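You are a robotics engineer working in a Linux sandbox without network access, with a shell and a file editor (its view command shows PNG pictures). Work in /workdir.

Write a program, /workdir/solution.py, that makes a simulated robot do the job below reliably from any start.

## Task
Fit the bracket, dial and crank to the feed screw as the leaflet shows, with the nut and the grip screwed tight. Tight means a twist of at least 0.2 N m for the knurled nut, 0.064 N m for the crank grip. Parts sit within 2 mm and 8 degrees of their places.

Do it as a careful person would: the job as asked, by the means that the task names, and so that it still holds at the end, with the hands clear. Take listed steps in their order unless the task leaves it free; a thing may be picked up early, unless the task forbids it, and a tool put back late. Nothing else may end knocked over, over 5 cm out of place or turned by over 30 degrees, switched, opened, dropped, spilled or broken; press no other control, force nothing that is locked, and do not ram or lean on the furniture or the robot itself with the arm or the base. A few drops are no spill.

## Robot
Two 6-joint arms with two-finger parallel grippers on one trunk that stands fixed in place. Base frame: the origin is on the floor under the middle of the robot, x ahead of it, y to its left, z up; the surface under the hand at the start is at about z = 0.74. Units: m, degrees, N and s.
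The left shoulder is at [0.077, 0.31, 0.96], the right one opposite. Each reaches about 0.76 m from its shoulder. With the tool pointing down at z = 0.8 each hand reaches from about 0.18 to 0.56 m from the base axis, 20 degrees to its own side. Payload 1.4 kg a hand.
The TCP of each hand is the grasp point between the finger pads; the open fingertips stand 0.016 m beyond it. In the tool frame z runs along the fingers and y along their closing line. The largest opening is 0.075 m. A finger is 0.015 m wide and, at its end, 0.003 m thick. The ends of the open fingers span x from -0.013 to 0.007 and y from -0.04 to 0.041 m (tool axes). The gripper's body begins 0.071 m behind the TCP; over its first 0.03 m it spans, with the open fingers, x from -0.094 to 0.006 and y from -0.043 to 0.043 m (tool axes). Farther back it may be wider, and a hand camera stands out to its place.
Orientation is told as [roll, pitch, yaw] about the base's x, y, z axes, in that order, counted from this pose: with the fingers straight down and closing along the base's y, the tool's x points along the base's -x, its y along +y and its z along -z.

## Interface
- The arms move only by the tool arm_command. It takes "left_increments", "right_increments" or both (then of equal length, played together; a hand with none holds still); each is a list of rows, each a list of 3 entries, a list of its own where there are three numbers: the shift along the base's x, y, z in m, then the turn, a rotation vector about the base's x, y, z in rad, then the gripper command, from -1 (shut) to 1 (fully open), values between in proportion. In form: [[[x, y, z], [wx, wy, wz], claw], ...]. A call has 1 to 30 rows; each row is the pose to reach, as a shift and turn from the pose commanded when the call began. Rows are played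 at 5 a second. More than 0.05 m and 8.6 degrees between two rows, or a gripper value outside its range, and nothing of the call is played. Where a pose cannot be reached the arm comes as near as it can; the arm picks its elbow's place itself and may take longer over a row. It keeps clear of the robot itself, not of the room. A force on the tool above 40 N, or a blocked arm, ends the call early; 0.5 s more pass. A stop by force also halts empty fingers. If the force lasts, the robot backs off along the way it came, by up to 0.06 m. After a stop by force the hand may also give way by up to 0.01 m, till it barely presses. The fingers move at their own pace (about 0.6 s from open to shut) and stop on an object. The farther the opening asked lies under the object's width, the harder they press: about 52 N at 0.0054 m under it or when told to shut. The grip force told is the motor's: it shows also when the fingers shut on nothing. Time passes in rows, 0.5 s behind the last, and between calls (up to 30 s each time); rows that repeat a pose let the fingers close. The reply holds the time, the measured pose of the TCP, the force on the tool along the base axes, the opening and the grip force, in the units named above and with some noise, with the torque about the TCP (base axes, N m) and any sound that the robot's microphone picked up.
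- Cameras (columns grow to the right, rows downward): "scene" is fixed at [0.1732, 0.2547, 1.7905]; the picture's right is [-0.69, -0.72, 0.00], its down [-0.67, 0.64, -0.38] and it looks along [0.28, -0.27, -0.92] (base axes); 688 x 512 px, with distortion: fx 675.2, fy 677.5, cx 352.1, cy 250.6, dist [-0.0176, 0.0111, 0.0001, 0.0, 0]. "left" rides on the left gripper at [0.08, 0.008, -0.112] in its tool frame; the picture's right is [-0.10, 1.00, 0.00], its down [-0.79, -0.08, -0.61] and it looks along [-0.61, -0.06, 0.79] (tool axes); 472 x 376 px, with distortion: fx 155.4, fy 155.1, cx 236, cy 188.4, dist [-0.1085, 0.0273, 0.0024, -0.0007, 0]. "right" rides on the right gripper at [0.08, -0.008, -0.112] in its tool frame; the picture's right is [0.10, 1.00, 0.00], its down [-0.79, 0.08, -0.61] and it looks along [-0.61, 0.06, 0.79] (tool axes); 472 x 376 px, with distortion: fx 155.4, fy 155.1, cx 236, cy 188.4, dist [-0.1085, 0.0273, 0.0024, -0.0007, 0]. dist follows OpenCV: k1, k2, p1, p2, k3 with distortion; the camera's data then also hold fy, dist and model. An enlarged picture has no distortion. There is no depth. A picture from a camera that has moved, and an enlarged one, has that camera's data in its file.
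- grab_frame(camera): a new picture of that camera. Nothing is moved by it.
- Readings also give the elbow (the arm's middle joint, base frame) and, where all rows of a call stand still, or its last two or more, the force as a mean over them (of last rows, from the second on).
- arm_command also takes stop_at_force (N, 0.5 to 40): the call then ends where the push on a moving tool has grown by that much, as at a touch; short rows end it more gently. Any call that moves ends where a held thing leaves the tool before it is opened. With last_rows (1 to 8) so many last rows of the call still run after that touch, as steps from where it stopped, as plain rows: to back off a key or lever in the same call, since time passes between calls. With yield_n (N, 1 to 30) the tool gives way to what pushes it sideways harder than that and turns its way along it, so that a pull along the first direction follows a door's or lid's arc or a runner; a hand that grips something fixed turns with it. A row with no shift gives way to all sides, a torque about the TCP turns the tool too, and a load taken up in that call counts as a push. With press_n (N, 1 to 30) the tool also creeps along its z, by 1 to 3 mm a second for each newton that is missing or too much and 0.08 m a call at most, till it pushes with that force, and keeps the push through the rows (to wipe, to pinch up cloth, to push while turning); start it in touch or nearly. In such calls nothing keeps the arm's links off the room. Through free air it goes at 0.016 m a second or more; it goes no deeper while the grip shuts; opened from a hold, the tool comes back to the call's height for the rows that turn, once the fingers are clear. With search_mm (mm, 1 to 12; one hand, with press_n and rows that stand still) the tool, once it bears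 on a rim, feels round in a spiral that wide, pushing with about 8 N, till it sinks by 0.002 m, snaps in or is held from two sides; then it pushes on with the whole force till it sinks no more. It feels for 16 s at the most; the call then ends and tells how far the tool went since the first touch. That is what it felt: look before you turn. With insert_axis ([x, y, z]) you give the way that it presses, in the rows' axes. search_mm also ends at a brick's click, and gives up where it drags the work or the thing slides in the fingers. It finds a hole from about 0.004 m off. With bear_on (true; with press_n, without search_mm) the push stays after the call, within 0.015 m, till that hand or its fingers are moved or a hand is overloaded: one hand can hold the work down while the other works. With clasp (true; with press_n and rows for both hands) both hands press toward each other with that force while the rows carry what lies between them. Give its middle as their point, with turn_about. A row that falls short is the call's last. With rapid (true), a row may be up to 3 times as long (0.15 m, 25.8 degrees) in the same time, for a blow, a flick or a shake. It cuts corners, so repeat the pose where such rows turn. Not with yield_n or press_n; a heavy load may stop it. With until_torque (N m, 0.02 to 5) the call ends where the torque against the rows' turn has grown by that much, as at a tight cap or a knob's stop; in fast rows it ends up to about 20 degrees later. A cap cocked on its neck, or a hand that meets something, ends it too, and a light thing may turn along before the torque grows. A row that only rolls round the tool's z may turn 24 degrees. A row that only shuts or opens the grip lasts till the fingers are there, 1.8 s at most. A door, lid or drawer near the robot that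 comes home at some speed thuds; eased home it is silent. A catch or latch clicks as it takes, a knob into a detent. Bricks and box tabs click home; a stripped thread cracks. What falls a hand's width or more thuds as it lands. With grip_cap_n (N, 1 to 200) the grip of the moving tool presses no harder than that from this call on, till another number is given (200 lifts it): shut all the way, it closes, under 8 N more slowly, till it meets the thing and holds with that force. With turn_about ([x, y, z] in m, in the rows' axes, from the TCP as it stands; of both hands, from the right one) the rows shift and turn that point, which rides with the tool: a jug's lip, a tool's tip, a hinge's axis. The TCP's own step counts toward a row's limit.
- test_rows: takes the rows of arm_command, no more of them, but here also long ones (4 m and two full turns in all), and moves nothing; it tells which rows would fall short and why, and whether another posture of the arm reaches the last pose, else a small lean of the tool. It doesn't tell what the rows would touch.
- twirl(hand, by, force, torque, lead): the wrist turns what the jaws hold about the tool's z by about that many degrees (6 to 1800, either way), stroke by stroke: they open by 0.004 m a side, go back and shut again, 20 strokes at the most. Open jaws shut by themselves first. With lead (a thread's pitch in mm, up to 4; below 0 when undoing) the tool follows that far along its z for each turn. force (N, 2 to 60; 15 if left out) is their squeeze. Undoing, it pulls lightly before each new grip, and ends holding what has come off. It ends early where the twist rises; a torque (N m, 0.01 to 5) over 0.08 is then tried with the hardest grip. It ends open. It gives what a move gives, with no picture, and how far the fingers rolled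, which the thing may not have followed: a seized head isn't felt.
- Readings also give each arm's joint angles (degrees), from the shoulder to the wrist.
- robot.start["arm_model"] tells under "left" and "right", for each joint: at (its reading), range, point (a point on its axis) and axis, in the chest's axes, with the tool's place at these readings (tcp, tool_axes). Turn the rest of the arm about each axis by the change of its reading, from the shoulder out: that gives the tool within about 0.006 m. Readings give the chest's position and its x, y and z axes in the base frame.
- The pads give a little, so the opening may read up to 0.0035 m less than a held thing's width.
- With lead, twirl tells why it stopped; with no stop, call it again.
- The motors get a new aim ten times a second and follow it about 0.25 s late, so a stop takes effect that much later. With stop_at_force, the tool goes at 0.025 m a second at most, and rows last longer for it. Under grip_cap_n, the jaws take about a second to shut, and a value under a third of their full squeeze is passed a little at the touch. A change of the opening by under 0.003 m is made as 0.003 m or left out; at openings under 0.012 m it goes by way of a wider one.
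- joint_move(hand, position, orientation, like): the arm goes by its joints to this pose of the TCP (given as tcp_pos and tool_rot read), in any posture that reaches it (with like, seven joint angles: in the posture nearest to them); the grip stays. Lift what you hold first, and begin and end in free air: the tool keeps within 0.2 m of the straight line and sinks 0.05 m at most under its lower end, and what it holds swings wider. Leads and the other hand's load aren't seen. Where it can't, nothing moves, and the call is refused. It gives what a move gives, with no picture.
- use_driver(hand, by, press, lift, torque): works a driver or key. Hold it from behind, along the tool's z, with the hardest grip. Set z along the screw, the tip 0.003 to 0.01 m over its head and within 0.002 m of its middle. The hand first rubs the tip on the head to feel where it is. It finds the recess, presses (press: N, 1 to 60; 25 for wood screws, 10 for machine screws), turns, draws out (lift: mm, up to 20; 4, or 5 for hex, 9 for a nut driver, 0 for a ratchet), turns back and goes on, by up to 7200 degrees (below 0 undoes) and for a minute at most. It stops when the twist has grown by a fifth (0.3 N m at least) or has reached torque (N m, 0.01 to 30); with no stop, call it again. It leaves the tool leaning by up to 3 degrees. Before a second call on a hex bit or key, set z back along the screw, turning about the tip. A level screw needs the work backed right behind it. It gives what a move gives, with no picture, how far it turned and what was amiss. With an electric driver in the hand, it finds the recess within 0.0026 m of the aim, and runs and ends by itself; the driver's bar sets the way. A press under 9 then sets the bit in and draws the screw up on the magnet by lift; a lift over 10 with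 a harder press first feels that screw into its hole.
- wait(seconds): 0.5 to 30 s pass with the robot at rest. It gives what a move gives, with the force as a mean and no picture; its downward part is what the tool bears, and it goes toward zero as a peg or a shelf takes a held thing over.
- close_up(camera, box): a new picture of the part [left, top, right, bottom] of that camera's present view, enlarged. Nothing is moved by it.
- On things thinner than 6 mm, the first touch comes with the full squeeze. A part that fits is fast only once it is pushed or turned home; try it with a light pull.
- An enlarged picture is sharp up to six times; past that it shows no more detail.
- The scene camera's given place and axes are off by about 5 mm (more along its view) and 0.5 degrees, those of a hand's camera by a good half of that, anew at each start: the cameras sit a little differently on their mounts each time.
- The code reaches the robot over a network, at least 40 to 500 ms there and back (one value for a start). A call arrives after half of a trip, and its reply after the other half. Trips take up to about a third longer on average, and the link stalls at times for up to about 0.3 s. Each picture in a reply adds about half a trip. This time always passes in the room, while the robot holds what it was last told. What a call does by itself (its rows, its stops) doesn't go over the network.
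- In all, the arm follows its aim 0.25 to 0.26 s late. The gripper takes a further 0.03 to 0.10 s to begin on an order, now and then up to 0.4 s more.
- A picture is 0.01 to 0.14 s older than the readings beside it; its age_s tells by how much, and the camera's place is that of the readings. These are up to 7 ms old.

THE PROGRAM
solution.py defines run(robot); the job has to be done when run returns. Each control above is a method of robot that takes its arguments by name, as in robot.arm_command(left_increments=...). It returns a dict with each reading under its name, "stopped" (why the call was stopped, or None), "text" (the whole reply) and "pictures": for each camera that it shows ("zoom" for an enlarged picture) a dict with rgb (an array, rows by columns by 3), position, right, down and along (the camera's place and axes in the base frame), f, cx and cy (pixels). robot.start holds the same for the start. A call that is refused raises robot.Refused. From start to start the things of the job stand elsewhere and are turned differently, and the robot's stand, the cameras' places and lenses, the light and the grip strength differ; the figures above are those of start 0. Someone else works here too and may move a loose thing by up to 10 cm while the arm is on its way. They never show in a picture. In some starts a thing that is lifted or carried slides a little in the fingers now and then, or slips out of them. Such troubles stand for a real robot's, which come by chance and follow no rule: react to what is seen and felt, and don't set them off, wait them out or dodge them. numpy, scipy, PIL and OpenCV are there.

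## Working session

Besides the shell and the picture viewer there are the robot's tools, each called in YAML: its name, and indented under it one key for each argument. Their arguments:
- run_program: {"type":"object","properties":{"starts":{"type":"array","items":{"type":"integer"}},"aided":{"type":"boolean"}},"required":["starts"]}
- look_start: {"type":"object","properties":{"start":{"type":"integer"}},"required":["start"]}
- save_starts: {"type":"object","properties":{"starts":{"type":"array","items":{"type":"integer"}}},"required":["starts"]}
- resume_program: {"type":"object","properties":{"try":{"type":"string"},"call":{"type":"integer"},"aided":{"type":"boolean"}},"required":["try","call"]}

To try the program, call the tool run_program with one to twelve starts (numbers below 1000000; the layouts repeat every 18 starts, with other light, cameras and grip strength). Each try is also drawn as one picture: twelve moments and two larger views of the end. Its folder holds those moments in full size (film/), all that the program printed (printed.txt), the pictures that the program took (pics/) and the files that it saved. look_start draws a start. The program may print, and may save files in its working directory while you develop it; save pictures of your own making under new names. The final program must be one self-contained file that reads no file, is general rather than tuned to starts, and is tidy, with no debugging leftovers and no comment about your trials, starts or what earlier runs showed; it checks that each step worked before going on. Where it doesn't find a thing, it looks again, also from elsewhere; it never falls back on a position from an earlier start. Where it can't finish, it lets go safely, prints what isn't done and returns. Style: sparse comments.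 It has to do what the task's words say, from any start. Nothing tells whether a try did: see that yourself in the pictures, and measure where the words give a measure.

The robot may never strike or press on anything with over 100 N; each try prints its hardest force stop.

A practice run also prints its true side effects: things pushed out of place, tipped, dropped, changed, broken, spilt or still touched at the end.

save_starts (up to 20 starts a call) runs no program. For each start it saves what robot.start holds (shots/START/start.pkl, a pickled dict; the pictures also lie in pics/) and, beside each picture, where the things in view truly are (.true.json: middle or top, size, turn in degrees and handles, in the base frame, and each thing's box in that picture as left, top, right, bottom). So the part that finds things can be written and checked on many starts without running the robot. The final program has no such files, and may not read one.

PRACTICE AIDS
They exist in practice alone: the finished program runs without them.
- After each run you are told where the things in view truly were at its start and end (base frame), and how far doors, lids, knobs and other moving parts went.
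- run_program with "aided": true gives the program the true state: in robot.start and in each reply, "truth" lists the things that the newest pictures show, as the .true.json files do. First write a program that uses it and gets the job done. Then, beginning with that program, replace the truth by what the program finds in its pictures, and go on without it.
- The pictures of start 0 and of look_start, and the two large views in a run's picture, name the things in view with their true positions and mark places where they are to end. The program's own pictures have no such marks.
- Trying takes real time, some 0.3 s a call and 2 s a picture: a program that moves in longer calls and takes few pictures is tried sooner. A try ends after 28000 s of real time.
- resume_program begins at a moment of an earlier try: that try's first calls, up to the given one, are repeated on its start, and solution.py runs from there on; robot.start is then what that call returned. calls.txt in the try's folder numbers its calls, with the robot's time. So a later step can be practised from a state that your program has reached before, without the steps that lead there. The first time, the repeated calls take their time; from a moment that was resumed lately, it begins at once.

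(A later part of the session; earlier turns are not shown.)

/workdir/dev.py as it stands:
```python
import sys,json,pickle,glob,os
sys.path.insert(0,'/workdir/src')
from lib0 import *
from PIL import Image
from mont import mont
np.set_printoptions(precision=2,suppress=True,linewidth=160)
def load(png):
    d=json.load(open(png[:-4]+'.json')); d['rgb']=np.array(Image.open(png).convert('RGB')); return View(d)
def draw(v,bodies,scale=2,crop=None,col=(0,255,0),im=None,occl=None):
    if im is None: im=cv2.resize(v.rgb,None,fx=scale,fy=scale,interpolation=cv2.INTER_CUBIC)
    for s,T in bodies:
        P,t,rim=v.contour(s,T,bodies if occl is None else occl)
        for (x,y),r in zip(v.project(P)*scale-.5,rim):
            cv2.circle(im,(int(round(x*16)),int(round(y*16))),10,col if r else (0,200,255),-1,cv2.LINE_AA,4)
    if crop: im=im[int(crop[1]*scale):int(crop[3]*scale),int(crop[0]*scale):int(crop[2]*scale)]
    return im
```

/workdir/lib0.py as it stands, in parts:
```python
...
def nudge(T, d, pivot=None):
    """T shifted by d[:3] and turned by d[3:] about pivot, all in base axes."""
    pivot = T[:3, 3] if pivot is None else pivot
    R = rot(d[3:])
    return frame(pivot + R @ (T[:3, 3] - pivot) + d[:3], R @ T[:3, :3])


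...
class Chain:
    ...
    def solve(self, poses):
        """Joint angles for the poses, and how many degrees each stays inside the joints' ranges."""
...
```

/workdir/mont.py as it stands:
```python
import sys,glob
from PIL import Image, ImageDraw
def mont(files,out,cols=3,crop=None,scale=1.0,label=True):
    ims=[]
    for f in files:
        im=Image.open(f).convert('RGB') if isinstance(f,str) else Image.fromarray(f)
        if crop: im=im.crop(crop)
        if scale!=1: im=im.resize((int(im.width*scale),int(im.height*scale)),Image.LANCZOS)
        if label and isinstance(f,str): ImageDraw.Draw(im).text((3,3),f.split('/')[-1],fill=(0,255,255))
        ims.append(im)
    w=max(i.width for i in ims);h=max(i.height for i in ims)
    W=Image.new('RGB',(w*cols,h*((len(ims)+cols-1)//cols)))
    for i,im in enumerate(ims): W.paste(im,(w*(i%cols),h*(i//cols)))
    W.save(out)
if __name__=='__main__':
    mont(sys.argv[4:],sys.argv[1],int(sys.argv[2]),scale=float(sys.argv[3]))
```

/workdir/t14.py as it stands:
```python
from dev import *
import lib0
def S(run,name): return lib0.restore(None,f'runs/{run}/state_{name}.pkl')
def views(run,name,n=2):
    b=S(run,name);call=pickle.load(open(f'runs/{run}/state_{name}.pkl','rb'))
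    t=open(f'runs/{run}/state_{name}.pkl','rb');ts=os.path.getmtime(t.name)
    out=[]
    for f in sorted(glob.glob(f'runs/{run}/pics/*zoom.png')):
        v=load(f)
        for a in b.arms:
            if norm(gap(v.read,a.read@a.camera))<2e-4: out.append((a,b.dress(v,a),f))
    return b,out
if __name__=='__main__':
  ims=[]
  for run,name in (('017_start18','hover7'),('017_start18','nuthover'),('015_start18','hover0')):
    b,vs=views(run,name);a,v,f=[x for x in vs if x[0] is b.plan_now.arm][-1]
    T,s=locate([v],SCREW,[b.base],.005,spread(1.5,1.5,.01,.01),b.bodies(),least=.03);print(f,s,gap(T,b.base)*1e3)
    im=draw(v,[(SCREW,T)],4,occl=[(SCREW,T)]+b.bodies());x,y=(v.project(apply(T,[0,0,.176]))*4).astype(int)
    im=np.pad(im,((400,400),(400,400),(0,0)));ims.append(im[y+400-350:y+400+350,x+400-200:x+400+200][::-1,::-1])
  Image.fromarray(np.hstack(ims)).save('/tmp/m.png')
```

View /tmp/m.png

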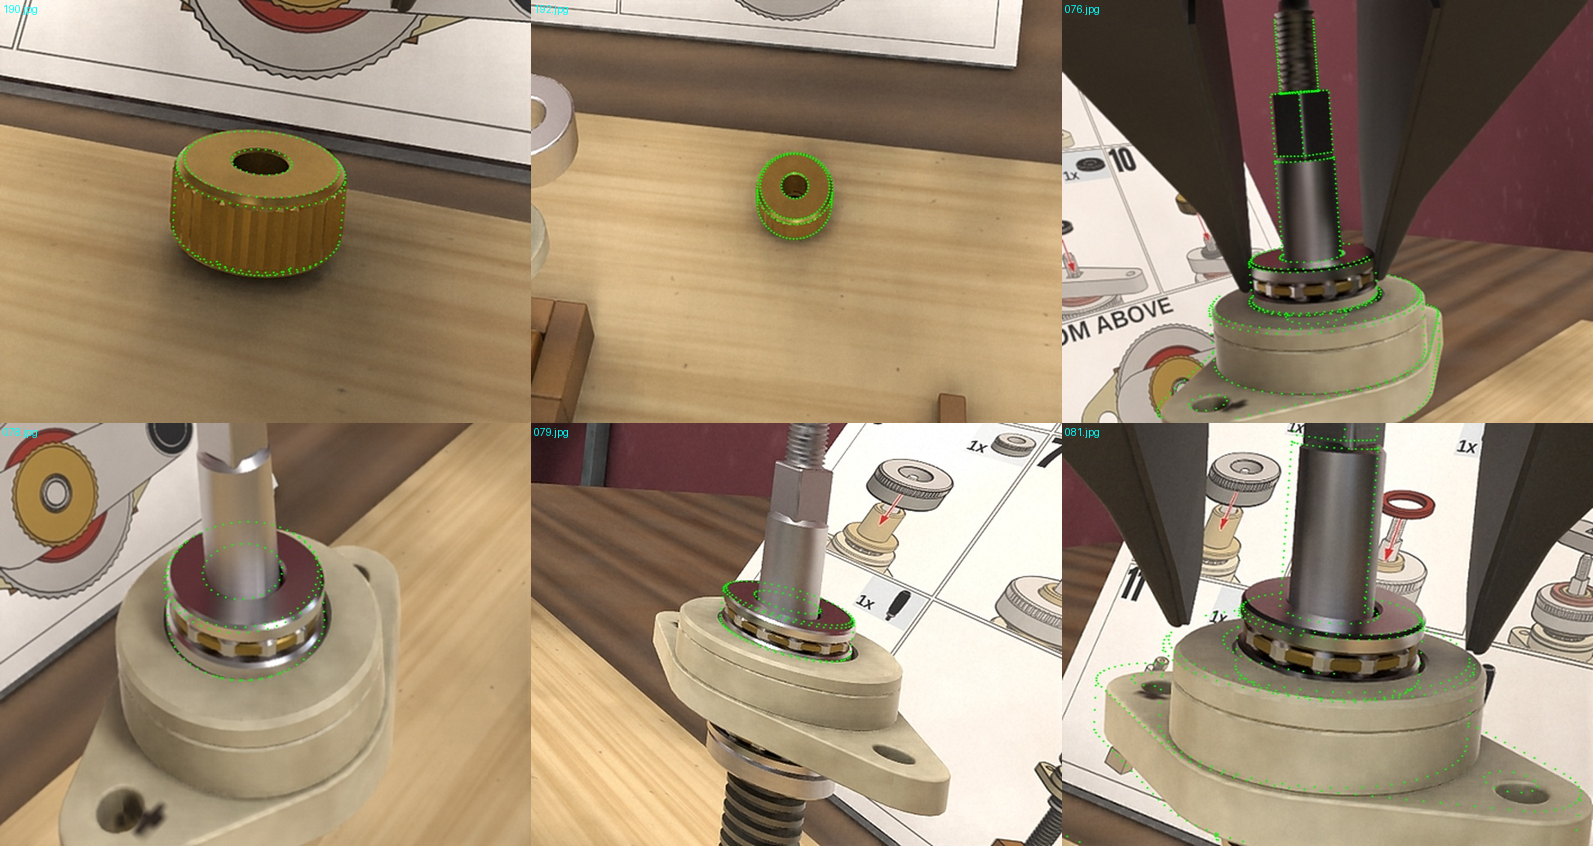

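```bash
cd /workdir && for s in 41 33; do echo == $s; awk '/PLAN crank/,0' runs/031_start$s/notes.txt | cut -c1-170 | head -52; done
```

```text
== 41
22s PLAN crank  right 1.180 pitch 52.0 91.2 31.1
22s travel left [290.0 430.0 1030.0] 0.006
22s travel right [576.6 -160.3 858.5] 0
22s look right 0.714 [3.5 0.7 -3.1 0.1 0.4 0.2] #153
22s measure crank 0 (0.798) [0.0 -152.4 7.0] 0.011 -89.1 #154
22s moved [-0.1 -2.9 0.0 0.0 -0.0 -0.3] (0.000 0.586 0.800)
22s   glide 0.041 [-0.4 -0.1 1.9 0.4 -0.2 0.0] [-0.1 -0.0 0.6] [1.1 0.4 1.4]
22s   glide 0.033 [-0.1 -0.7 3.6 0.5 -0.4 -0.0] [-0.1 -0.2 1.2] [-2.8 -0.6 -0.4]
22s   glide 0.033 [-3.3 0.0 -3.2 0.4 0.2 -0.0] [-0.7 -0.2 0.6] [-9.6 -1.0 1.1]
22s   glide 0.024 [0.0 0.3 -0.1 0.4 -0.3 0.1] [-0.7 -0.1 0.5] [1.8 -1.0 0.7]
22s width 16.8 24.5
22s TROUBLE Lost the crank isn't between the fingers
22s    TRUE crank arm [-2.0 -134.0 12.0] foot/top [1.0 23.0] tilt 8 yaw -92.0
22s CHECKPOINT p6_1 call 436 t 425.8
22s travel right [515.3 -143.4 925.0] 0
22s look right 0.689 [0.6 -1.2 -0.9 0.0 0.1 -0.1] #155
24s measure crank 0 (0.735) [1.3 -118.3 0.0] 0.004 -84.5 #156
24s spot crank 0.385 0.735 0.952 0.004
24s TROUBLE Trouble no hand can take the crank where it lies
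24s    TRUE crank arm [-2.0 -134.0 12.0] foot/top [0.0 24.0] tilt 9 yaw -92.0
24s CHECKPOINT p6_2 call 441 t 433.5
24s TROUBLE Trouble no hand can take the crank where it lies
24s    TRUE crank arm [-2.0 -134.0 12.0] foot/top [0.0 24.0] tilt 9 yaw -92.0
24s CHECKPOINT p6_3 call 441 t 433.5
24s TROUBLE Trouble no hand can take the crank where it lies
24s    TRUE crank arm [-2.0 -134.0 12.0] foot/top [0.0 24.0] tilt 9 yaw -92.0
24s CHECKPOINT p6_4 call 441 t 433.5
24s TROUBLE Trouble no hand can take the crank where it lies
24s    TRUE crank arm [-2.0 -134.0 12.0] foot/top [0.0 24.0] tilt 9 yaw -92.0
24s CHECKPOINT p6_5 call 441 t 433.5
24s TROUBLE Trouble no hand can take the crank where it lies
24s    TRUE crank arm [-2.0 -134.0 12.0] foot/top [0.0 24.0] tilt 9 yaw -92.0
== 33
21s PLAN crank  right 8.665 pitch 45.0 90.0 89.7
21s travel left [290.0 430.0 1030.0] 0
21s travel right [526.7 -161.7 839.4] 0
21s look right 0.587 [-0.6 -3.5 1.8 -0.2 -0.2 -0.0] #138
21s measure crank 0 (0.789) [-0.3 -151.1 7.0] 0.021 -90.0 #139
21s moved [-0.2 -1.2 -0.0 -0.0 -0.0 0.0] (0.655 0.800 0.800)
21s   glide 0.044 [-0.9 2.0 0.4 0.8 0.6 0.2] [-0.1 -0.1 -1.9] [-6.3 -0.3 1.4]
21s   glide 0.037 [-1.8 0.9 0.2 0.8 0.7 0.0] [-0.7 0.2 -1.8] [-0.7 0.4 1.9]
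21s   glide 0.028 [0.4 0.4 2.8 0.8 0.5 0.0] [-0.5 0.3 -1.2] [-6.1 0.2 1.2]
21s   glide 0.024 [0.8 0.8 0.4 0.8 0.2 -0.1] [-0.3 0.5 -1.1] [-2.2 0.9 1.8]
21s   glide 0.022 [2.9 0.9 2.0 0.8 0.1 -0.0] [0.3 0.8 -0.5] [3.6 -0.2 1.1]
21s   glide 0.022 [4.1 0.6 2.8 0.9 -0.1 -0.0] [0.9 1.0 0.1] [5.3 -0.2 -1.5]
21s   glide 0.022 [2.6 0.6 1.9 0.8 0.2 -0.0] [1.5 1.2 0.7] [-1.8 0.2 -1.3]
21s   glide 0.023 [2.0 0.1 1.3 0.8 0.3 -0.1] [2.1 1.3 1.1] [-2.5 0.0 -1.0]
21s   glide 0.024 [0.2 -0.1 0.2 0.8 0.6 -0.1] [2.2 1.2 1.2] [-3.4 0.3 -0.2]
21s width 18.8 24.7
21s held 0.504 [-3.3 -2.9 -3.1 -16.2 -0.0 -0.2] at [-7.5 -156.1 33.0] 16.8 #140
22s grasp miss [4.9 3.3 0.6 -0.2 15.7 0.5]
22s travel right [530.7 -13.7 969.9] 0
22s look right 0.750 [-0.7 -0.3 0.2 -0.2 -0.2 0.0] #141
22s watch 90 1.572 0.979 0.272
22s travel left [384.9 113.4 956.6] 0
22s look left 0.692 [-0.4 2.4 -0.6 -0.0 -0.8 -0.3] #142
22s   sight 0.819 [-0.8 -0.1 0.5]
22s   sight 0.754 [0.0 -0.2 -0.3]
22s held 0.455 [-0.8 4.1 0.9 1.1 0.0 0.0] at [-5.0 -1.9 197.1] 1.193 #143 #144
22s    TRUE crank arm [0.0 0.0 204.0] foot/top [197.0 210.0] tilt 1 yaw -91.0
22s TROUBLE Trouble the crank can't be made out over its place
22s    TRUE crank arm [0.0 0.0 204.0] foot/top [197.0 210.0] tilt 1 yaw -91.0
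22s CHECKPOINT p6_1 call 400 t 476.1
23s travel right [530.0 -163.5 795.9] 0
23s look right 0.772 [1.2 0.4 -0.6 -0.2 0.1 0.2] #145
23s held 0.814 [0.7 0.0 1.1 0.2 0.0 0.0] at [-1.1 -155.6 24.2] 2.451 #146
23s   glide 0.034 [-3.0 1.9 -0.2 2.2 1.4 -0.2] [1.6 1.8 1.1] [0.0 -0.2 0.6]
23s   glide 0.028 [-2.7 1.6 0.7 2.2 1.9 -0.2] [1.0 2.3 1.3] [-0.6 -0.8 1.0]
23s   glide 0.024 [1.4 1.0 0.6 2.1 1.1 -0.2] [1.4 2.6 1.5] [0.1 -0.8 1.0]
23s   glide 0.023 [0.1 0.5 -2.5 2.2 0.7 0.1] [1.4 2.7 0.9] [-6.5 0.3 6.8]
23s   glide 0.023 [-0.0 0.6 -2.4 2.2 0.7 0.1] [1.4 2.9 0.3] [-6.2 -1.3 6.6]
23s   glide 0.022 [-0.1 0.6 -2.1 2.2 0.6 0.2] [1.4 3.1 -0.3] [-6.2 -0.2 7.4]
23s   glide 0.022 [-0.4 0.7 -1.5 2.2 0.4 0.2] [1.3 3.3 -0.8] [-6.5 0.3 10.0]
23s measure crank 0 (0.000 0.000) [-1.4 -119.2 0.0] 0.000 -90.1 #147
23s    TRUE crank arm [3.0 -145.0 13.0] foot/top [7.0 19.0] tilt 0 yaw -90.0
23s TROUBLE Lost the crank didn't stay where it was set down
23s    TRUE crank arm [3.0 -145.0 13.0] foot/top [7.0 19.0] tilt 0 yaw -90.0
23s CHECKPOINT p6_2 call 413 t 492.5
23s travel left [290.0 430.0 1030.0] 0
23s travel right [458.4 -116.0 995.0] 0
23s look right 0.685 [-0.0 -0.6 -1.1 0.2 0.1 0.0] #148
25s measure crank 0 (0.784) [7.4 -131.5 0.0] 0.005 -90.6 #149
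25s spot crank 0.374 0.784 0.926 0.005
25s TROUBLE Trouble no hand can take the crank where it lies
25s    TRUE crank arm [3.0 -145.0 13.0] foot/top [7.0 19.0] tilt 0 yaw -90.0
```

```bash
cd /workdir && awk '/PLAN crank/,0' runs/031_start37/notes.txt | cut -c1-150 | head -100
```

```text
24s PLAN crank  right 9.900 pitch 45.0 89.9 89.7
24s travel left [290.0 430.0 1030.0] 0
24s travel right [481.6 -58.5 839.4] 0
24s look right 0.613 [-1.9 -0.8 1.0 0.1 -0.3 0.2] #164
25s measure crank 0 (0.711) [-0.3 -153.2 7.0] 0.021 -90.0 #165
25s moved [-0.3 -2.9 -0.0 -0.0 -0.0 0.1] (0.571 0.800 0.800)
25s   glide 0.045 [-0.1 -1.0 0.2 -0.0 -0.1 -0.3] [0.7 0.2 0.4] [-4.3 -1.1 0.8]
25s   glide 0.040 [-2.0 -0.8 -1.6 -0.1 0.1 -0.2] [0.1 -0.0 -0.1] [-1.0 -0.1 1.8]
25s   glide 0.031 [0.4 0.1 0.4 -0.1 -0.0 -0.1] [0.2 0.0 0.1] [0.1 0.0 2.3]
25s   glide 0.024 [-0.1 -0.4 0.2 -0.0 -0.1 -0.2] [0.2 -0.1 0.1] [-5.2 -1.2 1.6]
25s width 21.8 21.2
25s held 0.775 [1.3 0.7 0.1 0.1 -0.0 -0.0] at [-2.0 -154.8 36.7] 0.536 #166
25s grasp miss [-0.3 0.1 0.1 0.2 0.0 0.0]
25s travel right [482.4 91.5 973.2] 0
25s look right 0.713 [0.2 0.8 0.4 -0.4 -0.2 -0.1] #167
25s watch 90 1.572 0.979 0.272
25s travel left [345.9 219.4 957.1] 0
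25s look left 0.660 [0.2 1.1 1.1 0.1 -0.3 0.2] #168
25s   sight 0.659 [-0.2 0.2 0.7]
25s   sight 0.839 [0.2 -0.1 0.1]
25s held 0.741 [0.3 -0.6 -0.5 0.2 0.0 -0.0] at [-0.4 -2.2 200.2] 0.417 #169 #170
25s    TRUE crank arm [0.0 -16.0 206.0] foot/top [200.0 213.0] tilt 0 yaw -90.0
25s   glide 0.207 [1.4 1.1 6.6 0.9 -0.4 -0.1] [0.6 0.2 0.7] [3.4 2.5 -2.0]
25s   glide 0.206 [0.4 1.8 2.9 0.8 -0.3 -0.0] [0.7 0.8 1.3] [8.9 5.4 -0.2]
25s   glide 0.202 [0.4 0.4 2.3 0.6 0.0 -0.1] [0.9 0.9 1.9] [9.7 6.0 1.2]
25s   glide 0.203 [0.7 0.2 1.9 0.6 0.0 -0.2] [1.1 1.0 2.5] [8.2 5.4 -0.2]
25s   glide 0.204 [0.5 1.1 0.4 0.5 0.1 -0.0] [1.2 1.3 2.6] [-5.2 -3.4 -3.9]
25s   glide 0.205 [1.2 0.7 0.3 0.5 0.1 -0.1] [1.6 1.5 2.7] [-3.5 -3.1 -3.7]
26s   sight 0.688 [-0.4 0.4 1.2]
26s   sight 0.830 [0.2 0.1 -0.0]
26s held 0.696 [0.3 0.2 -0.4 -0.1 0.0 -0.0] at [-0.5 -0.6 186.4] 0.523 #171 #172
26s    TRUE crank arm [-1.0 -14.0 192.0] foot/top [186.0 198.0] tilt 0 yaw -90.0
26s   glide 0.205 [-1.6 -1.9 -4.7 0.2 0.6 -0.1] [1.1 0.9 2.1] [-8.6 -6.4 -3.8]
26s   sight 0.626 [-0.5 0.1 0.6]
26s   sight 0.828 [0.2 0.2 0.2]
26s held 0.707 [0.1 -0.3 0.7 -0.0 0.0 -0.0] at [2.3 1.6 188.1] 0.672 #173 #174
26s    TRUE crank arm [2.0 -12.0 194.0] foot/top [188.0 200.0] tilt 1 yaw -90.0
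26s BLOCKED False 0.171
26s   glide 0.202 [2.3 1.7 2.7 0.9 -0.3 -0.0] [1.7 1.5 2.7] [-1.5 -1.5 -3.8]
26s   glide 0.207 [0.0 0.7 -3.0 0.4 0.3 -0.0] [1.7 1.7 2.1] [-8.9 -6.0 -4.2]
26s   glide 0.207 [0.3 0.5 -2.2 0.5 0.3 -0.1] [1.8 1.8 1.5] [-4.8 -3.1 -1.9]
26s   glide 0.205 [-0.1 -0.5 -0.8 0.5 0.2 -0.1] [1.8 1.7 1.3] [-7.9 -4.7 -3.2]
26s   sight 0.653 [-0.5 0.1 0.6]
26s   sight 0.822 [0.2 0.2 0.1]
26s held 0.531 [-0.1 -0.8 -0.7 1.6 0.0 0.0] at [0.3 -0.7 187.0] 1.197 #175 #176
26s    TRUE crank arm [0.0 -13.0 193.0] foot/top [185.0 201.0] tilt 3 yaw -90.0
26s   glide 0.203 [-1.2 0.1 -1.8 0.2 0.2 0.1] [1.5 1.7 0.7] [-7.6 -5.8 -4.3]
26s   glide 0.198 [-1.1 -0.5 -0.9 0.4 -0.2 0.2] [1.1 1.5 0.5] [3.0 0.8 5.3]
26s   glide 0.191 [1.2 1.2 3.3 0.9 -0.6 0.3] [1.5 1.9 1.1] [9.6 4.7 1.1]
26s   glide 0.188 [0.9 1.1 1.6 1.0 -0.6 0.3] [1.8 2.2 1.5] [4.4 1.9 1.6]
26s   glide 0.188 [0.8 0.8 1.7 1.1 -0.5 0.3] [2.0 2.5 2.0] [-5.4 -5.2 -3.7]
26s   glide 0.186 [1.1 0.8 3.5 1.2 -0.6 0.3] [2.4 2.7 2.6] [7.5 2.7 0.3]
26s   glide 0.192 [-0.3 -0.1 -2.3 1.0 -0.1 0.4] [2.3 2.7 2.0] [-7.8 -6.5 -3.9]
27s   sight 0.042 [0.5 0.0 -0.0]
27s   sight 0.824 [0.3 0.8 0.2]
27s held 0.362 [-0.5 -1.1 2.3 0.0 0.0 0.0] at [0.2 -1.1 175.3] 0.952 #177 #178
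27s    TRUE crank arm [1.0 -13.0 180.0] foot/top [171.0 189.0] tilt 4 yaw -91.0
27s BLOCKED False 0.171
27s   glide 0.196 [0.8 0.1 -0.9 0.9 -0.0 0.3] [2.5 2.7 1.8] [-8.4 -6.6 -4.6]
27s   glide 0.201 [-0.8 -0.6 -2.1 0.8 0.2 0.4] [2.2 2.5 1.2] [-8.0 -5.4 -4.0]
27s   glide 0.202 [-0.3 -0.1 0.3 0.8 0.1 0.4] [2.1 2.5 1.3] [-7.4 -4.3 -4.3]
27s   sight 0.807 [-0.1 0.0 0.5]
27s   sight 0.856 [0.4 0.7 0.1]
27s held 0.803 [-0.4 1.8 1.4 2.5 -0.0 0.0] at [1.2 1.5 184.6] 1.702 #179 #180
27s    TRUE crank arm [1.0 -12.0 190.0] foot/top [183.0 197.0] tilt 2 yaw -91.0
27s TROUBLE Refused row 1 steps farther than a row can; nothing moved
27s    TRUE crank arm [1.0 -12.0 190.0] foot/top [183.0 197.0] tilt 2 yaw -91.0
27s CHECKPOINT p6_1 call 462 t 608.4
27s travel left [290.0 430.0 1030.0] 0
27s travel right [360.1 99.3 793.6] 0
27s look right 0.497 [0.1 -1.4 0.5 -0.2 0.2 -0.1] #181
27s held 0.675 [0.1 0.5 0.4 0.5 -0.4 -0.0] at [-109.2 -5.4 18.3] 0.886 #182
27s   glide 0.031 [-0.4 -1.1 2.0 0.8 -0.4 -0.3] [2.0 2.1 1.9] [-2.2 -4.5 0.1]
27s   glide 0.028 [-0.7 -0.8 -0.0 0.9 -0.4 -0.2] [1.8 1.9 1.9] [0.0 -0.8 0.7]
27s   glide 0.023 [-0.2 1.0 0.2 1.0 -0.6 -0.3] [1.8 2.2 1.9] [0.1 0.4 0.7]
27s   glide 0.019 [0.5 -0.1 0.3 1.0 -0.7 -0.2] [1.9 2.2 2.0] [-1.2 -1.0 1.6]
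28s measure crank 0 (0.675) [-104.4 2.0 0.0] 0.008 -130.5 #183
28s    TRUE crank arm [-114.0 -10.0 6.0] foot/top [0.0 12.0] tilt 0 yaw -130.0
28s PLAN crank  right 10.4 pitch 45.0 49.5 89.7
28s travel right [360.3 100.9 807.4] 0
28s look right 0.492 [1.3 0.1 -0.5 -0.0 0.2 -0.3] #184
28s measure crank 0 (0.763) [-105.8 0.8 0.0] 0.008 -130.1 #185
28s moved [-1.4 -1.3 -0.0 -0.0 0.0 0.3] (0.800 0.800 0.800)
28s   glide 0.041 [-1.2 -1.1 -0.7 0.5 -0.3 0.2] [1.5 1.8 1.8] [-1.8 -4.0 1.9]
28s   glide 0.034 [-1.9 -2.3 -2.0 0.2 -0.1 0.2] [1.0 1.2 1.2] [0.9 0.3 2.4]
28s   glide 0.024 [-0.1 -0.4 0.5 0.6 -0.3 0.2] [0.9 1.1 1.4] [0.7 0.0 1.0]
28s   glide 0.017 [-0.6 -0.3 -0.1 0.5 -0.3 0.3] [0.8 1.0 1.4] [-0.3 0.6 2.6]
28s held 0.754 [-0.1 -0.1 -1.2 -0.2 0.2 0.0] at [-105.9 0.4 -0.9] 0.224 #186
28s width 19.8 21.8
28s STOPPED 484 stopped in row 5 (right hand): the held thing left the tool; the commanded pose is now the measured one
28s TROUBLE Lost the crank isn't between the fingers
28s    TRUE crank arm [-92.0 15.0 6.0] foot/top [0.0 12.0] tilt 0 yaw -132.0
28s CHECKPOINT p6_2 call 484 t 641.2
28s travel right [290.0 -430.0 1030.0] 0
28s travel left [336.3 118.6 995.0] 0
28s look left 0.738 [-0.5 -0.1 -0.5 -0.0 -0.0 -0.0] #187
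30s measure nut 0 (0.607) [-212.0 -170.5 -15.0] 0.008 -0.000 #188
30s measure nut 180 (0.668) [-211.5 -171.8 0.0] 180.0 157.0 #189
30s measure nut 90 (0.373) [-212.1 -180.3 -1.9] 89.8 90.4 #190
30s spot nut 0.775 0.668 0.806 180.0
```

```bash
cd /workdir/runs && python3 ../mont.py /tmp/m.png 3 0.75 031_start33/dbg/139.jpg 031_start33/dbg/140.jpg 031_start33/dbg/143.jpg 031_start33/dbg/144.jpg 031_start37/dbg/166.jpg 031_start37/dbg/186.jpg 031_start37/dbg/175.jpg 031_start37/dbg/176.jpg 031_start37/dbg/178.jpg
```

```text
(no output)
```

View /tmp/m.png

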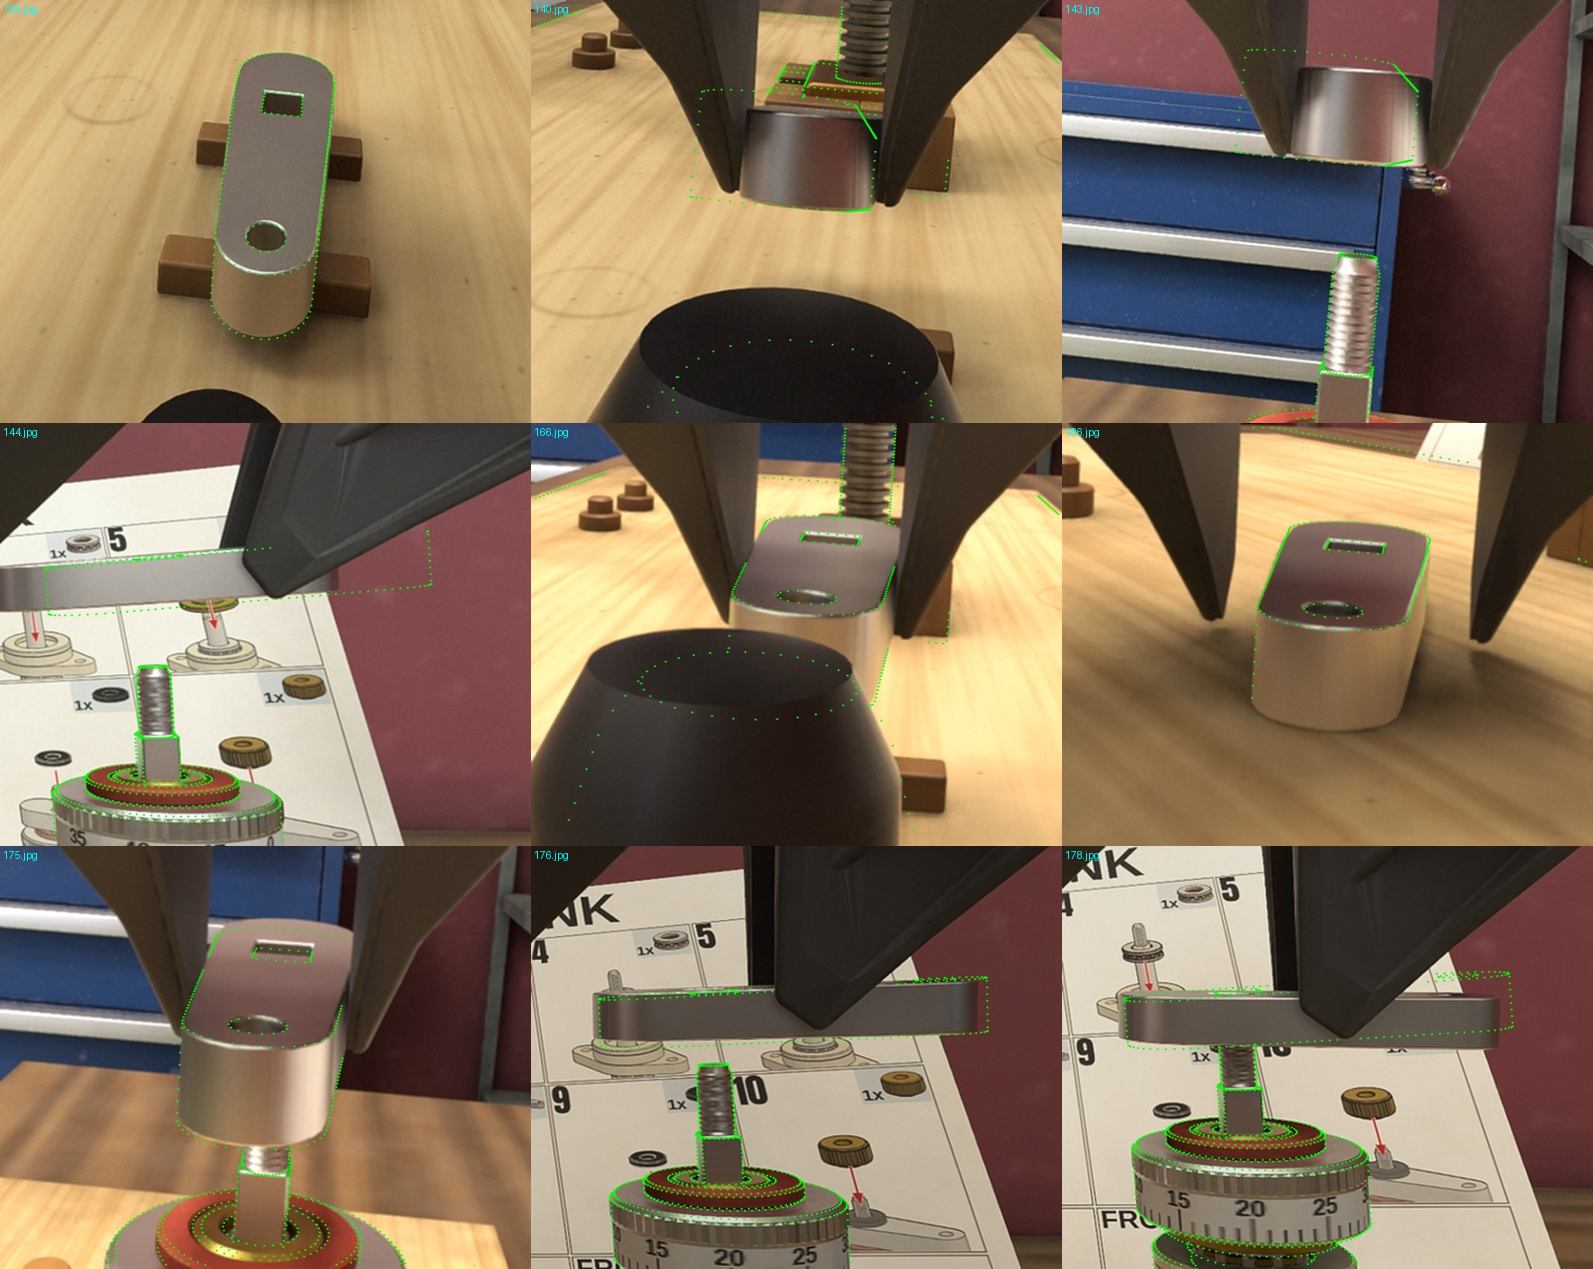

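```bash
cd /workdir && cat > t23.py <<'EOF'
from t14 import *
b=S('031_start37','p6_1');a=b.arms[1]
c=a.chain
print(np.degrees(c.low),np.degrees(c.high),np.degrees(c.at))
print(np.degrees(a.q));q,r=c.solve([a.command,a.read]);print(np.degrees(q),r)
rng=np.random.default_rng(0)
P=[nudge(a.read,rng.normal(size=6)*[.003,.003,.003,.03,.03,.03]) for _ in range(300)]
q,r=c.solve(P);print((r<-9).mean(),np.sort(r)[::20])
print(np.degrees(q[r<-9][:5]))
print(c.points,c.axes)
EOF
python3 t23.py; head -5 runs/031_start37/calls.txt; grep -h -A12 "PLAN crank" runs/0[12]*/notes.txt runs/031*/notes.txt | grep -c width; for f in runs/0[123]*/notes.txt; do awk -v f=$f '/PLAN crank/{p=1} p&&/ width /{print f, $3,$4; p=0}' $f; done
```

```text
[-148.  -88.    2.  -88.    2. -118.] [173. 118. 175.  88. 178. 118.] [48.3  26.42 65.61 87.41 89.85 47.8 ]
[ 37.5  56.9  30.1  61.6  58.8 -44.4]
[[ 37.39  58.12  27.79  62.53  57.89 -44.55]
 [ 37.43  56.67  30.59  61.24  58.84 -44.46]] [1.87 2.7 ]
0.2866666666666667 [-216.95  -89.49  -45.63  -27.99  -15.14    0.55    1.18    1.87    2.6     3.43    4.17    4.63    5.72    7.      8.99]
[[ 38.1   59.3   24.25  65.84  61.18 -45.28]
 [ 36.74  78.68  17.    88.    55.9  -48.03]
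 [ 37.78  57.79  20.12  72.73  59.87 -46.22]
 [ 38.2   64.72  17.    75.76  61.18 -46.56]
 [ 37.63  72.94  17.    81.58  60.27 -47.33]]
[[ 0.06 -0.3   0.92]
 [ 0.07 -0.28  0.96]
 [ 0.15 -0.2   1.2 ]
 [ 0.32 -0.01  1.25]
 [ 0.34  0.02  1.17]
 [ 0.32 -0.01  1.14]] [[ 0.    0.    1.  ]
 [-0.75  0.67  0.  ]
 [-0.75  0.67  0.  ]
 [-0.75  0.67  0.  ]
 [-0.67 -0.75 -0.01]
 [ 0.    0.01 -1.  ]]
1 2.3 s arm_command
2 3.2 s arm_command
3 3.5 s grab_frame
4 3.8 s grab_frame
5 7.7 s arm_command
6
runs/031_start33/notes.txt 18.8 24.7
runs/031_start36/notes.txt 21.6 25.2
runs/031_start37/notes.txt 21.8 21.2
runs/031_start37/notes.txt 19.8 21.8
runs/031_start37/notes.txt 22.0 21.6
runs/031_start37/notes.txt 21.6 21.5
runs/031_start41/notes.txt 16.8 24.5
runs/031_start46/notes.txt 21.8 23.6
runs/031_start53/notes.txt 21.8 21.6
```

```bash
cd /workdir && awk '/PLAN crank  right 13.1/,0' runs/031_start46/notes.txt | cut -c1-150 | head -16; awk '/PLAN nut/,0' runs/031_start53/notes.txt | cut -c1-150 | head -70 | tail -52
```

```text
27s PLAN crank  right 13.1 pitch 72.0 28.9 90.0
27s travel left [290.0 430.0 1030.0] 0
27s travel right [553.9 -98.4 965.7] 0
27s look right 0.794 [-3.0 0.2 1.8 0.2 -0.2 -0.2] #181
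27s   glide 0.202 [-1.4 0.6 2.1 0.2 -0.2 0.7] [0.6 0.8 2.5] [-4.6 -2.1 1.8]
27s   glide 0.201 [-2.5 -0.6 -3.9 0.0 0.1 0.7] [0.0 0.6 1.9] [-1.4 -0.3 2.1]
27s held 0.652 [-0.3 -0.3 0.3 0.0 -0.1 -0.0] at [-1.1 0.8 163.4] 2.810 #182
27s TROUBLE Lost the fingers didn't get round the crank
27s    TRUE crank arm [-12.0 -7.0 169.0] foot/top [161.0 177.0] tilt 3 yaw -151.0
27s CHECKPOINT p6_2 call 516 t 564.4
27s   sight 0.725 [-0.1 1.2 -2.8]
27s   sight 0.686 [-0.7 0.6 2.2]
27s inspect crank 0.550 [-2.4 3.1 11.9 2.4 -1.2 -147.7] #183 #184
27s    TRUE crank arm [-12.0 -7.0 169.0] foot/top [161.0 177.0] tilt 3 yaw -151.0
27s PLAN crank  right 13.1 pitch 72.0 32.3 90.0
27s travel right [553.0 -97.1 966.7] 0
31s travel left [290.0 430.0 1030.0] 0
31s travel right [475.8 14.2 975.5] 0
31s look right 0.748 [0.3 -1.3 0.9 -0.0 -0.3 -0.1] #208
31s watch 126 1.573 0.980 0.272
31s travel left [338.2 115.9 954.3] 0
31s look left 0.623 [-0.9 -0.5 0.7 -0.1 0.1 -0.0] #209
31s   sight 0.683 [0.2 0.0 0.0]
31s   sight 0.646 [0.1 -0.0 0.4]
31s held 0.727 [0.0 0.3 -0.1 0.0 0.0 0.0] at [0.6 -0.1 202.7] 0.728 #210 #211
31s    TRUE knurled nut [1.0 0.0 210.0] foot/top [202.0 218.0] tilt 1 yaw -151.0
31s   glide 0.218 [-2.1 -1.3 0.2 0.3 0.2 -0.6] [0.3 -0.5 0.5] [-5.6 -4.1 -3.1]
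31s   glide 0.212 [0.8 1.5 3.2 0.9 -0.6 -0.5] [0.5 -0.1 1.1] [6.0 2.8 0.6]
31s   glide 0.211 [-0.1 0.2 -0.3 0.8 -0.3 -0.6] [0.5 -0.0 1.0] [3.1 2.5 1.3]
31s   glide 0.204 [1.1 1.4 2.4 0.8 -0.5 -0.5] [0.9 0.4 1.6] [3.6 1.7 -0.2]
31s   glide 0.208 [0.0 -0.4 -1.0 0.6 -0.0 -0.7] [0.9 0.2 1.3] [-2.5 -0.8 -2.6]
31s   sight 0.721 [0.2 0.4 1.3]
31s   sight 0.613 [0.0 -0.2 0.2]
31s held 0.738 [0.1 -0.1 -1.2 0.2 -0.1 -0.0] at [-0.1 -0.1 186.7] 0.367 #212 #213
31s    TRUE knurled nut [0.0 0.0 194.0] foot/top [186.0 202.0] tilt 1 yaw -151.0
31s   glide 0.205 [-1.0 -0.9 -1.4 0.5 -0.2 -0.6] [0.6 -0.0 0.9] [-6.5 -3.3 -2.5]
31s   glide 0.201 [0.8 0.3 -0.5 0.7 -0.5 -0.6] [0.8 0.1 0.7] [2.3 0.5 1.3]
31s   glide 0.197 [-0.4 0.4 -0.4 0.6 -0.2 -0.5] [0.7 0.2 0.6] [0.9 0.4 1.2]
31s   sight 0.717 [0.6 -0.6 0.3]
32s   sight 0.664 [0.3 -0.3 0.8]
32s held 0.762 [-0.7 0.6 0.9 -0.0 0.0 0.0] at [-0.9 -0.1 176.8] 0.718 #214 #215
32s    TRUE knurled nut [0.0 0.0 184.0] foot/top [176.0 192.0] tilt 2 yaw -151.0
32s travel left [290.0 430.0 1030.0] 0
32s start thread 105.5
32s M [20.0 -70.0 60.0]
32s    TRUE knurled nut [-2.0 0.0 183.0] foot/top [175.0 191.0] tilt 1 yaw 106.0
32s SHORT 583 right row 2 (row 2: joint 4 at its end (1 is at the shoulder); short by 0.007 m and 0.0 degrees)
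32s   sight 0.296 [2.4 2.1 0.7]
32s inspect nut 0.318 [-0.7 -0.7 4.3 0.0 -0.1 -44.0] #216
32s    TRUE knurled nut [0.0 0.0 183.0] foot/top [175.0 190.0] tilt 0 yaw 105.0
32s TROUBLE Lost the nut isn't seen on the screw
32s    TRUE knurled nut [0.0 0.0 183.0] foot/top [175.0 190.0] tilt 0 yaw 105.0
32s CHECKPOINT p8_1 call 584 t 757.0
32s SHORT 586 right row 2 (row 2: joint 4 at its end (1 is at the shoulder); short by 0.006 m and 0.0 degrees)
32s   sight 0.675 [1.6 0.7 0.9]
32s   sight 0.292 [0.2 3.8 -2.7]
32s inspect nut 0.398 [-2.5 2.9 6.4 0.2 -0.1 -44.1] #217 #218
32s    TRUE knurled nut [0.0 0.0 183.0] foot/top [175.0 190.0] tilt 0 yaw 105.0
32s travel right [290.0 -430.0 1030.0] 0
32s travel left [413.6 37.3 995.0] 0
32s look left 0.627 [-0.8 -0.6 0.1 -0.0 -0.0 -0.1] #219
32s measure nut 0 (0.252) [-109.2 237.6 7.0] 0.001 -0.000 #220
32s measure nut 180 (0.210) [-106.6 244.7 15.0] 180.0 -169.8 #221
32s measure nut 90 (0.228) [-105.6 254.3 13.1] 90.1 -75.7 #222
32s spot nut 0.234 0.252 0.201 0.001
33s measure nut 0 (0.403) [-116.8 -104.9 7.0] 0.004 0.000 #223
33s measure nut 180 (0.434) [-115.7 -109.1 15.0] 180.0 -110.7 #224
33s measure nut 90 (0.405) [-113.2 -117.9 13.1] 90.3 105.6 #225
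```

```bash
cd /workdir/runs && python3 - <<'EOF'
import sys; sys.path.insert(0,'..')
from mont import mont
mont(['031_start53/dbg/216.jpg','031_start53/dbg/217.jpg','031_start53/dbg/218.jpg','031_start36/dbg/190.jpg','031_start37/dbg/291.jpg','031_start37/dbg/294.jpg'],'/tmp/m.png',3,None,0.9)
EOF
```

```text
(no output)
```

View /tmp/m.png

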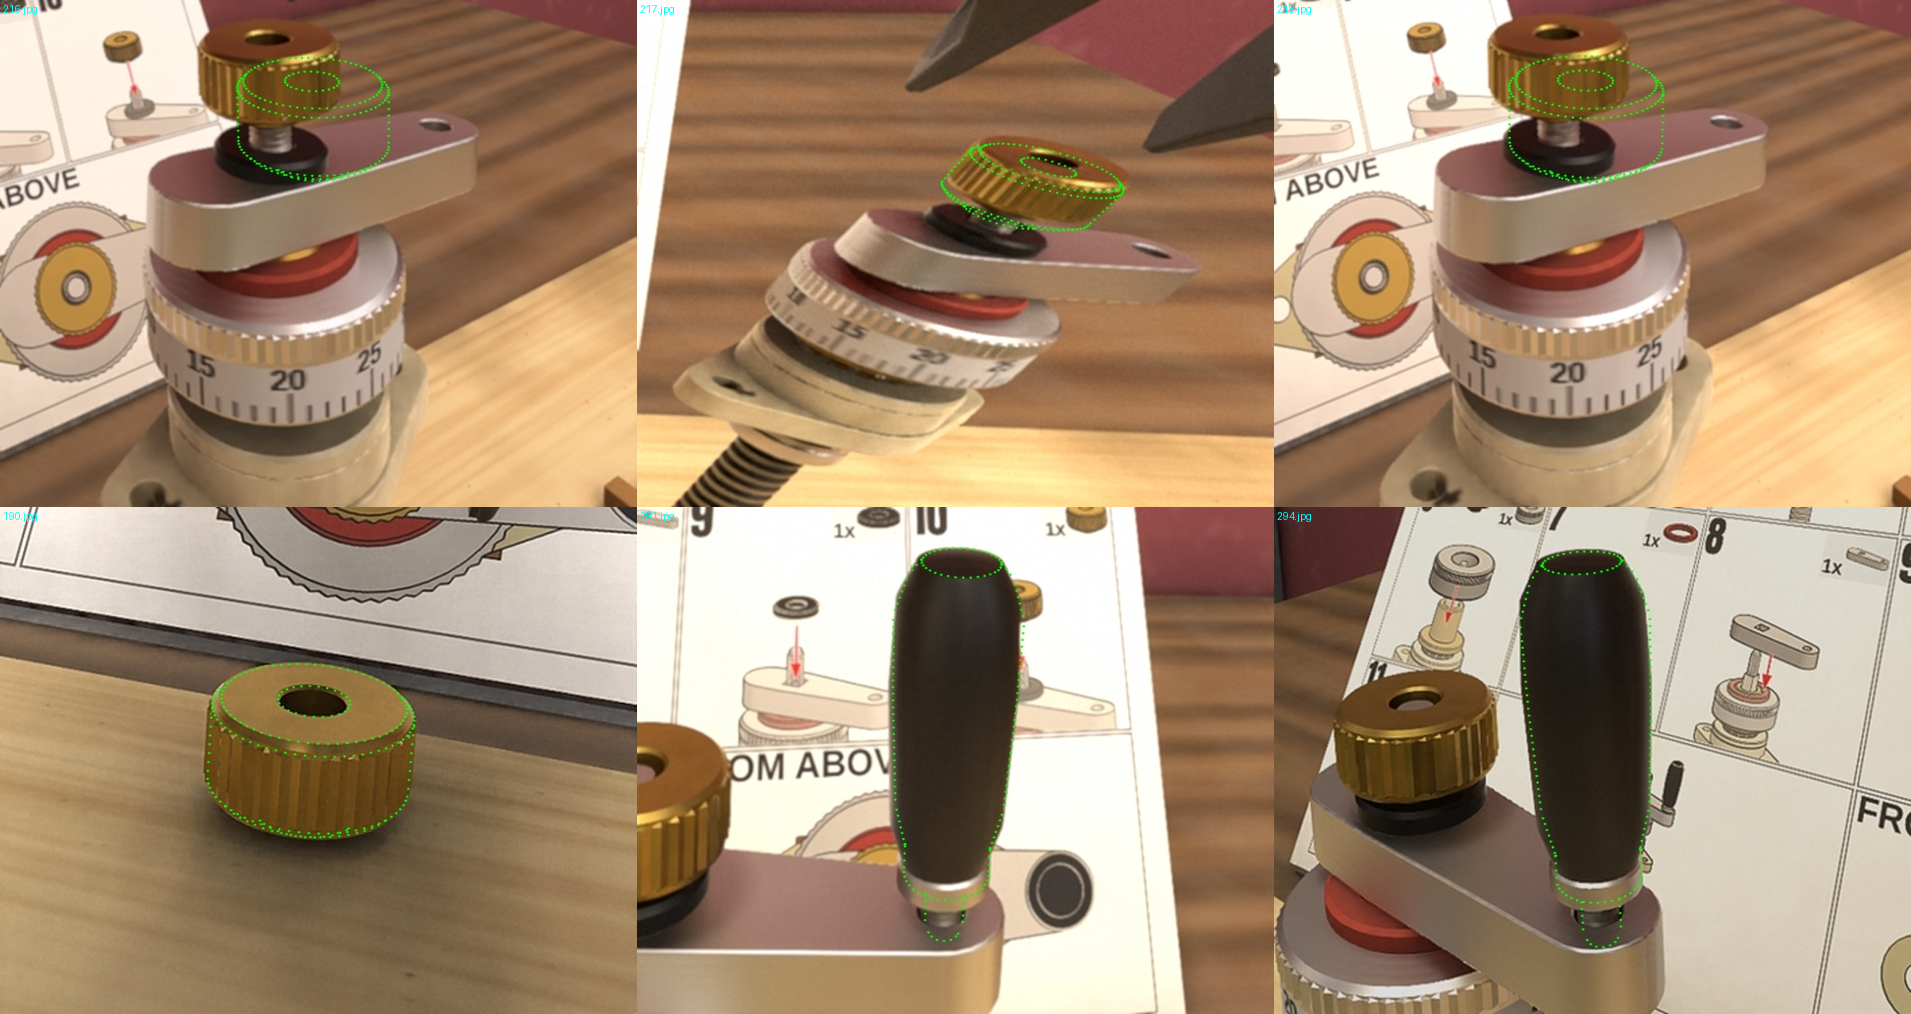

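```bash
cd /workdir && ls runs/031_start37 | head -30; ls runs/031_start37/pics | head -5; du -sh runs; df -h . | tail -1; cat t21.py | head -60; cat e21.py
```

```text
calls.txt
dbg
film
film.png
notes.txt
pics
printed.txt
solution.py
state_p0_0.pkl
state_p1_0.pkl
state_p2_0.pkl
state_p3_0.pkl
state_p4_0.pkl
state_p5_0.pkl
state_p6_0.pkl
state_p6_1.pkl
state_p6_2.pkl
state_p6_3.pkl
state_p7_0.pkl
state_p8_0.pkl
state_p8_1.pkl
state_p8_2.pkl
state_p9_0.pkl
state_p9_1.pkl
state_p9_2.pkl
state_p9_3.pkl
000_left.json
000_left.png
000_right.json
000_right.png
000_scene.json
2.3G	runs
/dev/vda        252G  3.8G   78G   5% /
exec(open('t20.py').read().split('def pred')[0])
def m_tanh(p,e,dc): D,g=p[:6],p[6:12];return D*np.tanh(g*(e+dc)/D)
def m_dahl(p,e,dc): D,g=p[:6],p[6:12];s=np.sign(dc);return s*D+(e-s*D)*np.exp(-np.abs(dc)*g/(2*D))
def m_dahl2(p,e,dc): return m_dahl(p,e,dc)*p[12:18]
def m_inc(p,e,dc): D,g=p[:6],p[6:12];return e+D*(np.tanh(g*(e+dc)/D)-np.tanh(g*e/D))-p[12:18]*e*np.tanh(np.abs(dc)/D)
def m_mix(p,e,dc): D,g=p[:6],p[6:12];return D*np.tanh((g*dc+p[12:18]*e)/D)
for m in (m_tanh,m_dahl,m_dahl2,m_inc,m_mix):
    def res(p): return np.concatenate([m(p,(qc-qm)[:-1],np.diff(qc,axis=0))-(qc-qm)[1:] for *_,qc,qm,J in sets])
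    p0=np.r_[.1,.3,.3,.8,.6,.6,[.7]*6,[.9]*6]
    f=least_squares(lambda p:np.r_[res(p).ravel(),(p-p0)*.1],p0);r=res(f.x)
    J=np.concatenate([s[-1][1:] for s in sets])
    print(m.__name__,f.x,'\n  res',r.std(0),'mm',np.einsum('nij,nj->ni',J[:,:3],np.radians(r)).std(0)*1e3)
E0=np.concatenate([(qc-qm)[:-1] for *_,qc,qm,J in sets]);DC=np.concatenate([np.diff(qc,axis=0) for *_,qc,qm,J in sets])
A=np.c_[E0,DC];w=np.linalg.lstsq(A,r,rcond=None)[0];print(w.T);r2=r-A@w;print(r2.std(0),np.einsum('nij,nj->ni',J[:,:3],np.radians(r2)).std(0)*1e3);print(np.corrcoef(r2.T))
def run(robot):
    rb=Counted(robot);rng=np.random.default_rng(0);E={}
    for side,places in (('left',[(.57,.02,.98,-10),(.48,.0,.98,-40),(.4,.2,.83,10)]),('right',[(.53,-.1,.96,90),(.58,-.05,.98,30),(.4,-.25,.83,20)])):
        a=Arm(rb,side);home=a.read
        def trav(g): a.follow(list(a.chain.forward(np.linspace(*a.chain.solve([a.command,g])[0],12))[0]),hold=2)
        for x,y,z,h in places:
            g=frame([x,y,z+.03],hand_axes(h,48))
            for rep in range(3):
                trav(nudge(g,np.r_[rng.normal(size=2)*.02,.03,0,0,rng.normal()*.2]));trav(g)
                out=[gap(g,a.read)[:3]]
                w=nudge(g,np.r_[rng.normal(size=3)*.002,rng.normal(size=3)*.01])
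                for k in range(9):
                    if k==5: w=nudge(w,np.r_[rng.normal(size=2)*.0007,0,rng.normal(size=3)*.003])
                    if k not in(3,4,8): w=raised(w,-.005)
                    a.steer(w);out.append(gap(w,a.read)[:3])
                E.setdefault((side,x,h),[]).append(np.array(out)*1e3)
        trav(home)
    for k,v in E.items():
        v=np.array(v);note(k,'xy',np.sqrt((v[...,:2]**2).sum(2).mean(0)).round(1).tolist(),'z',np.sqrt((v[...,2]**2).mean(0)).round(1).tolist())
    pickle.dump(E,open('E.pkl','wb'))
```

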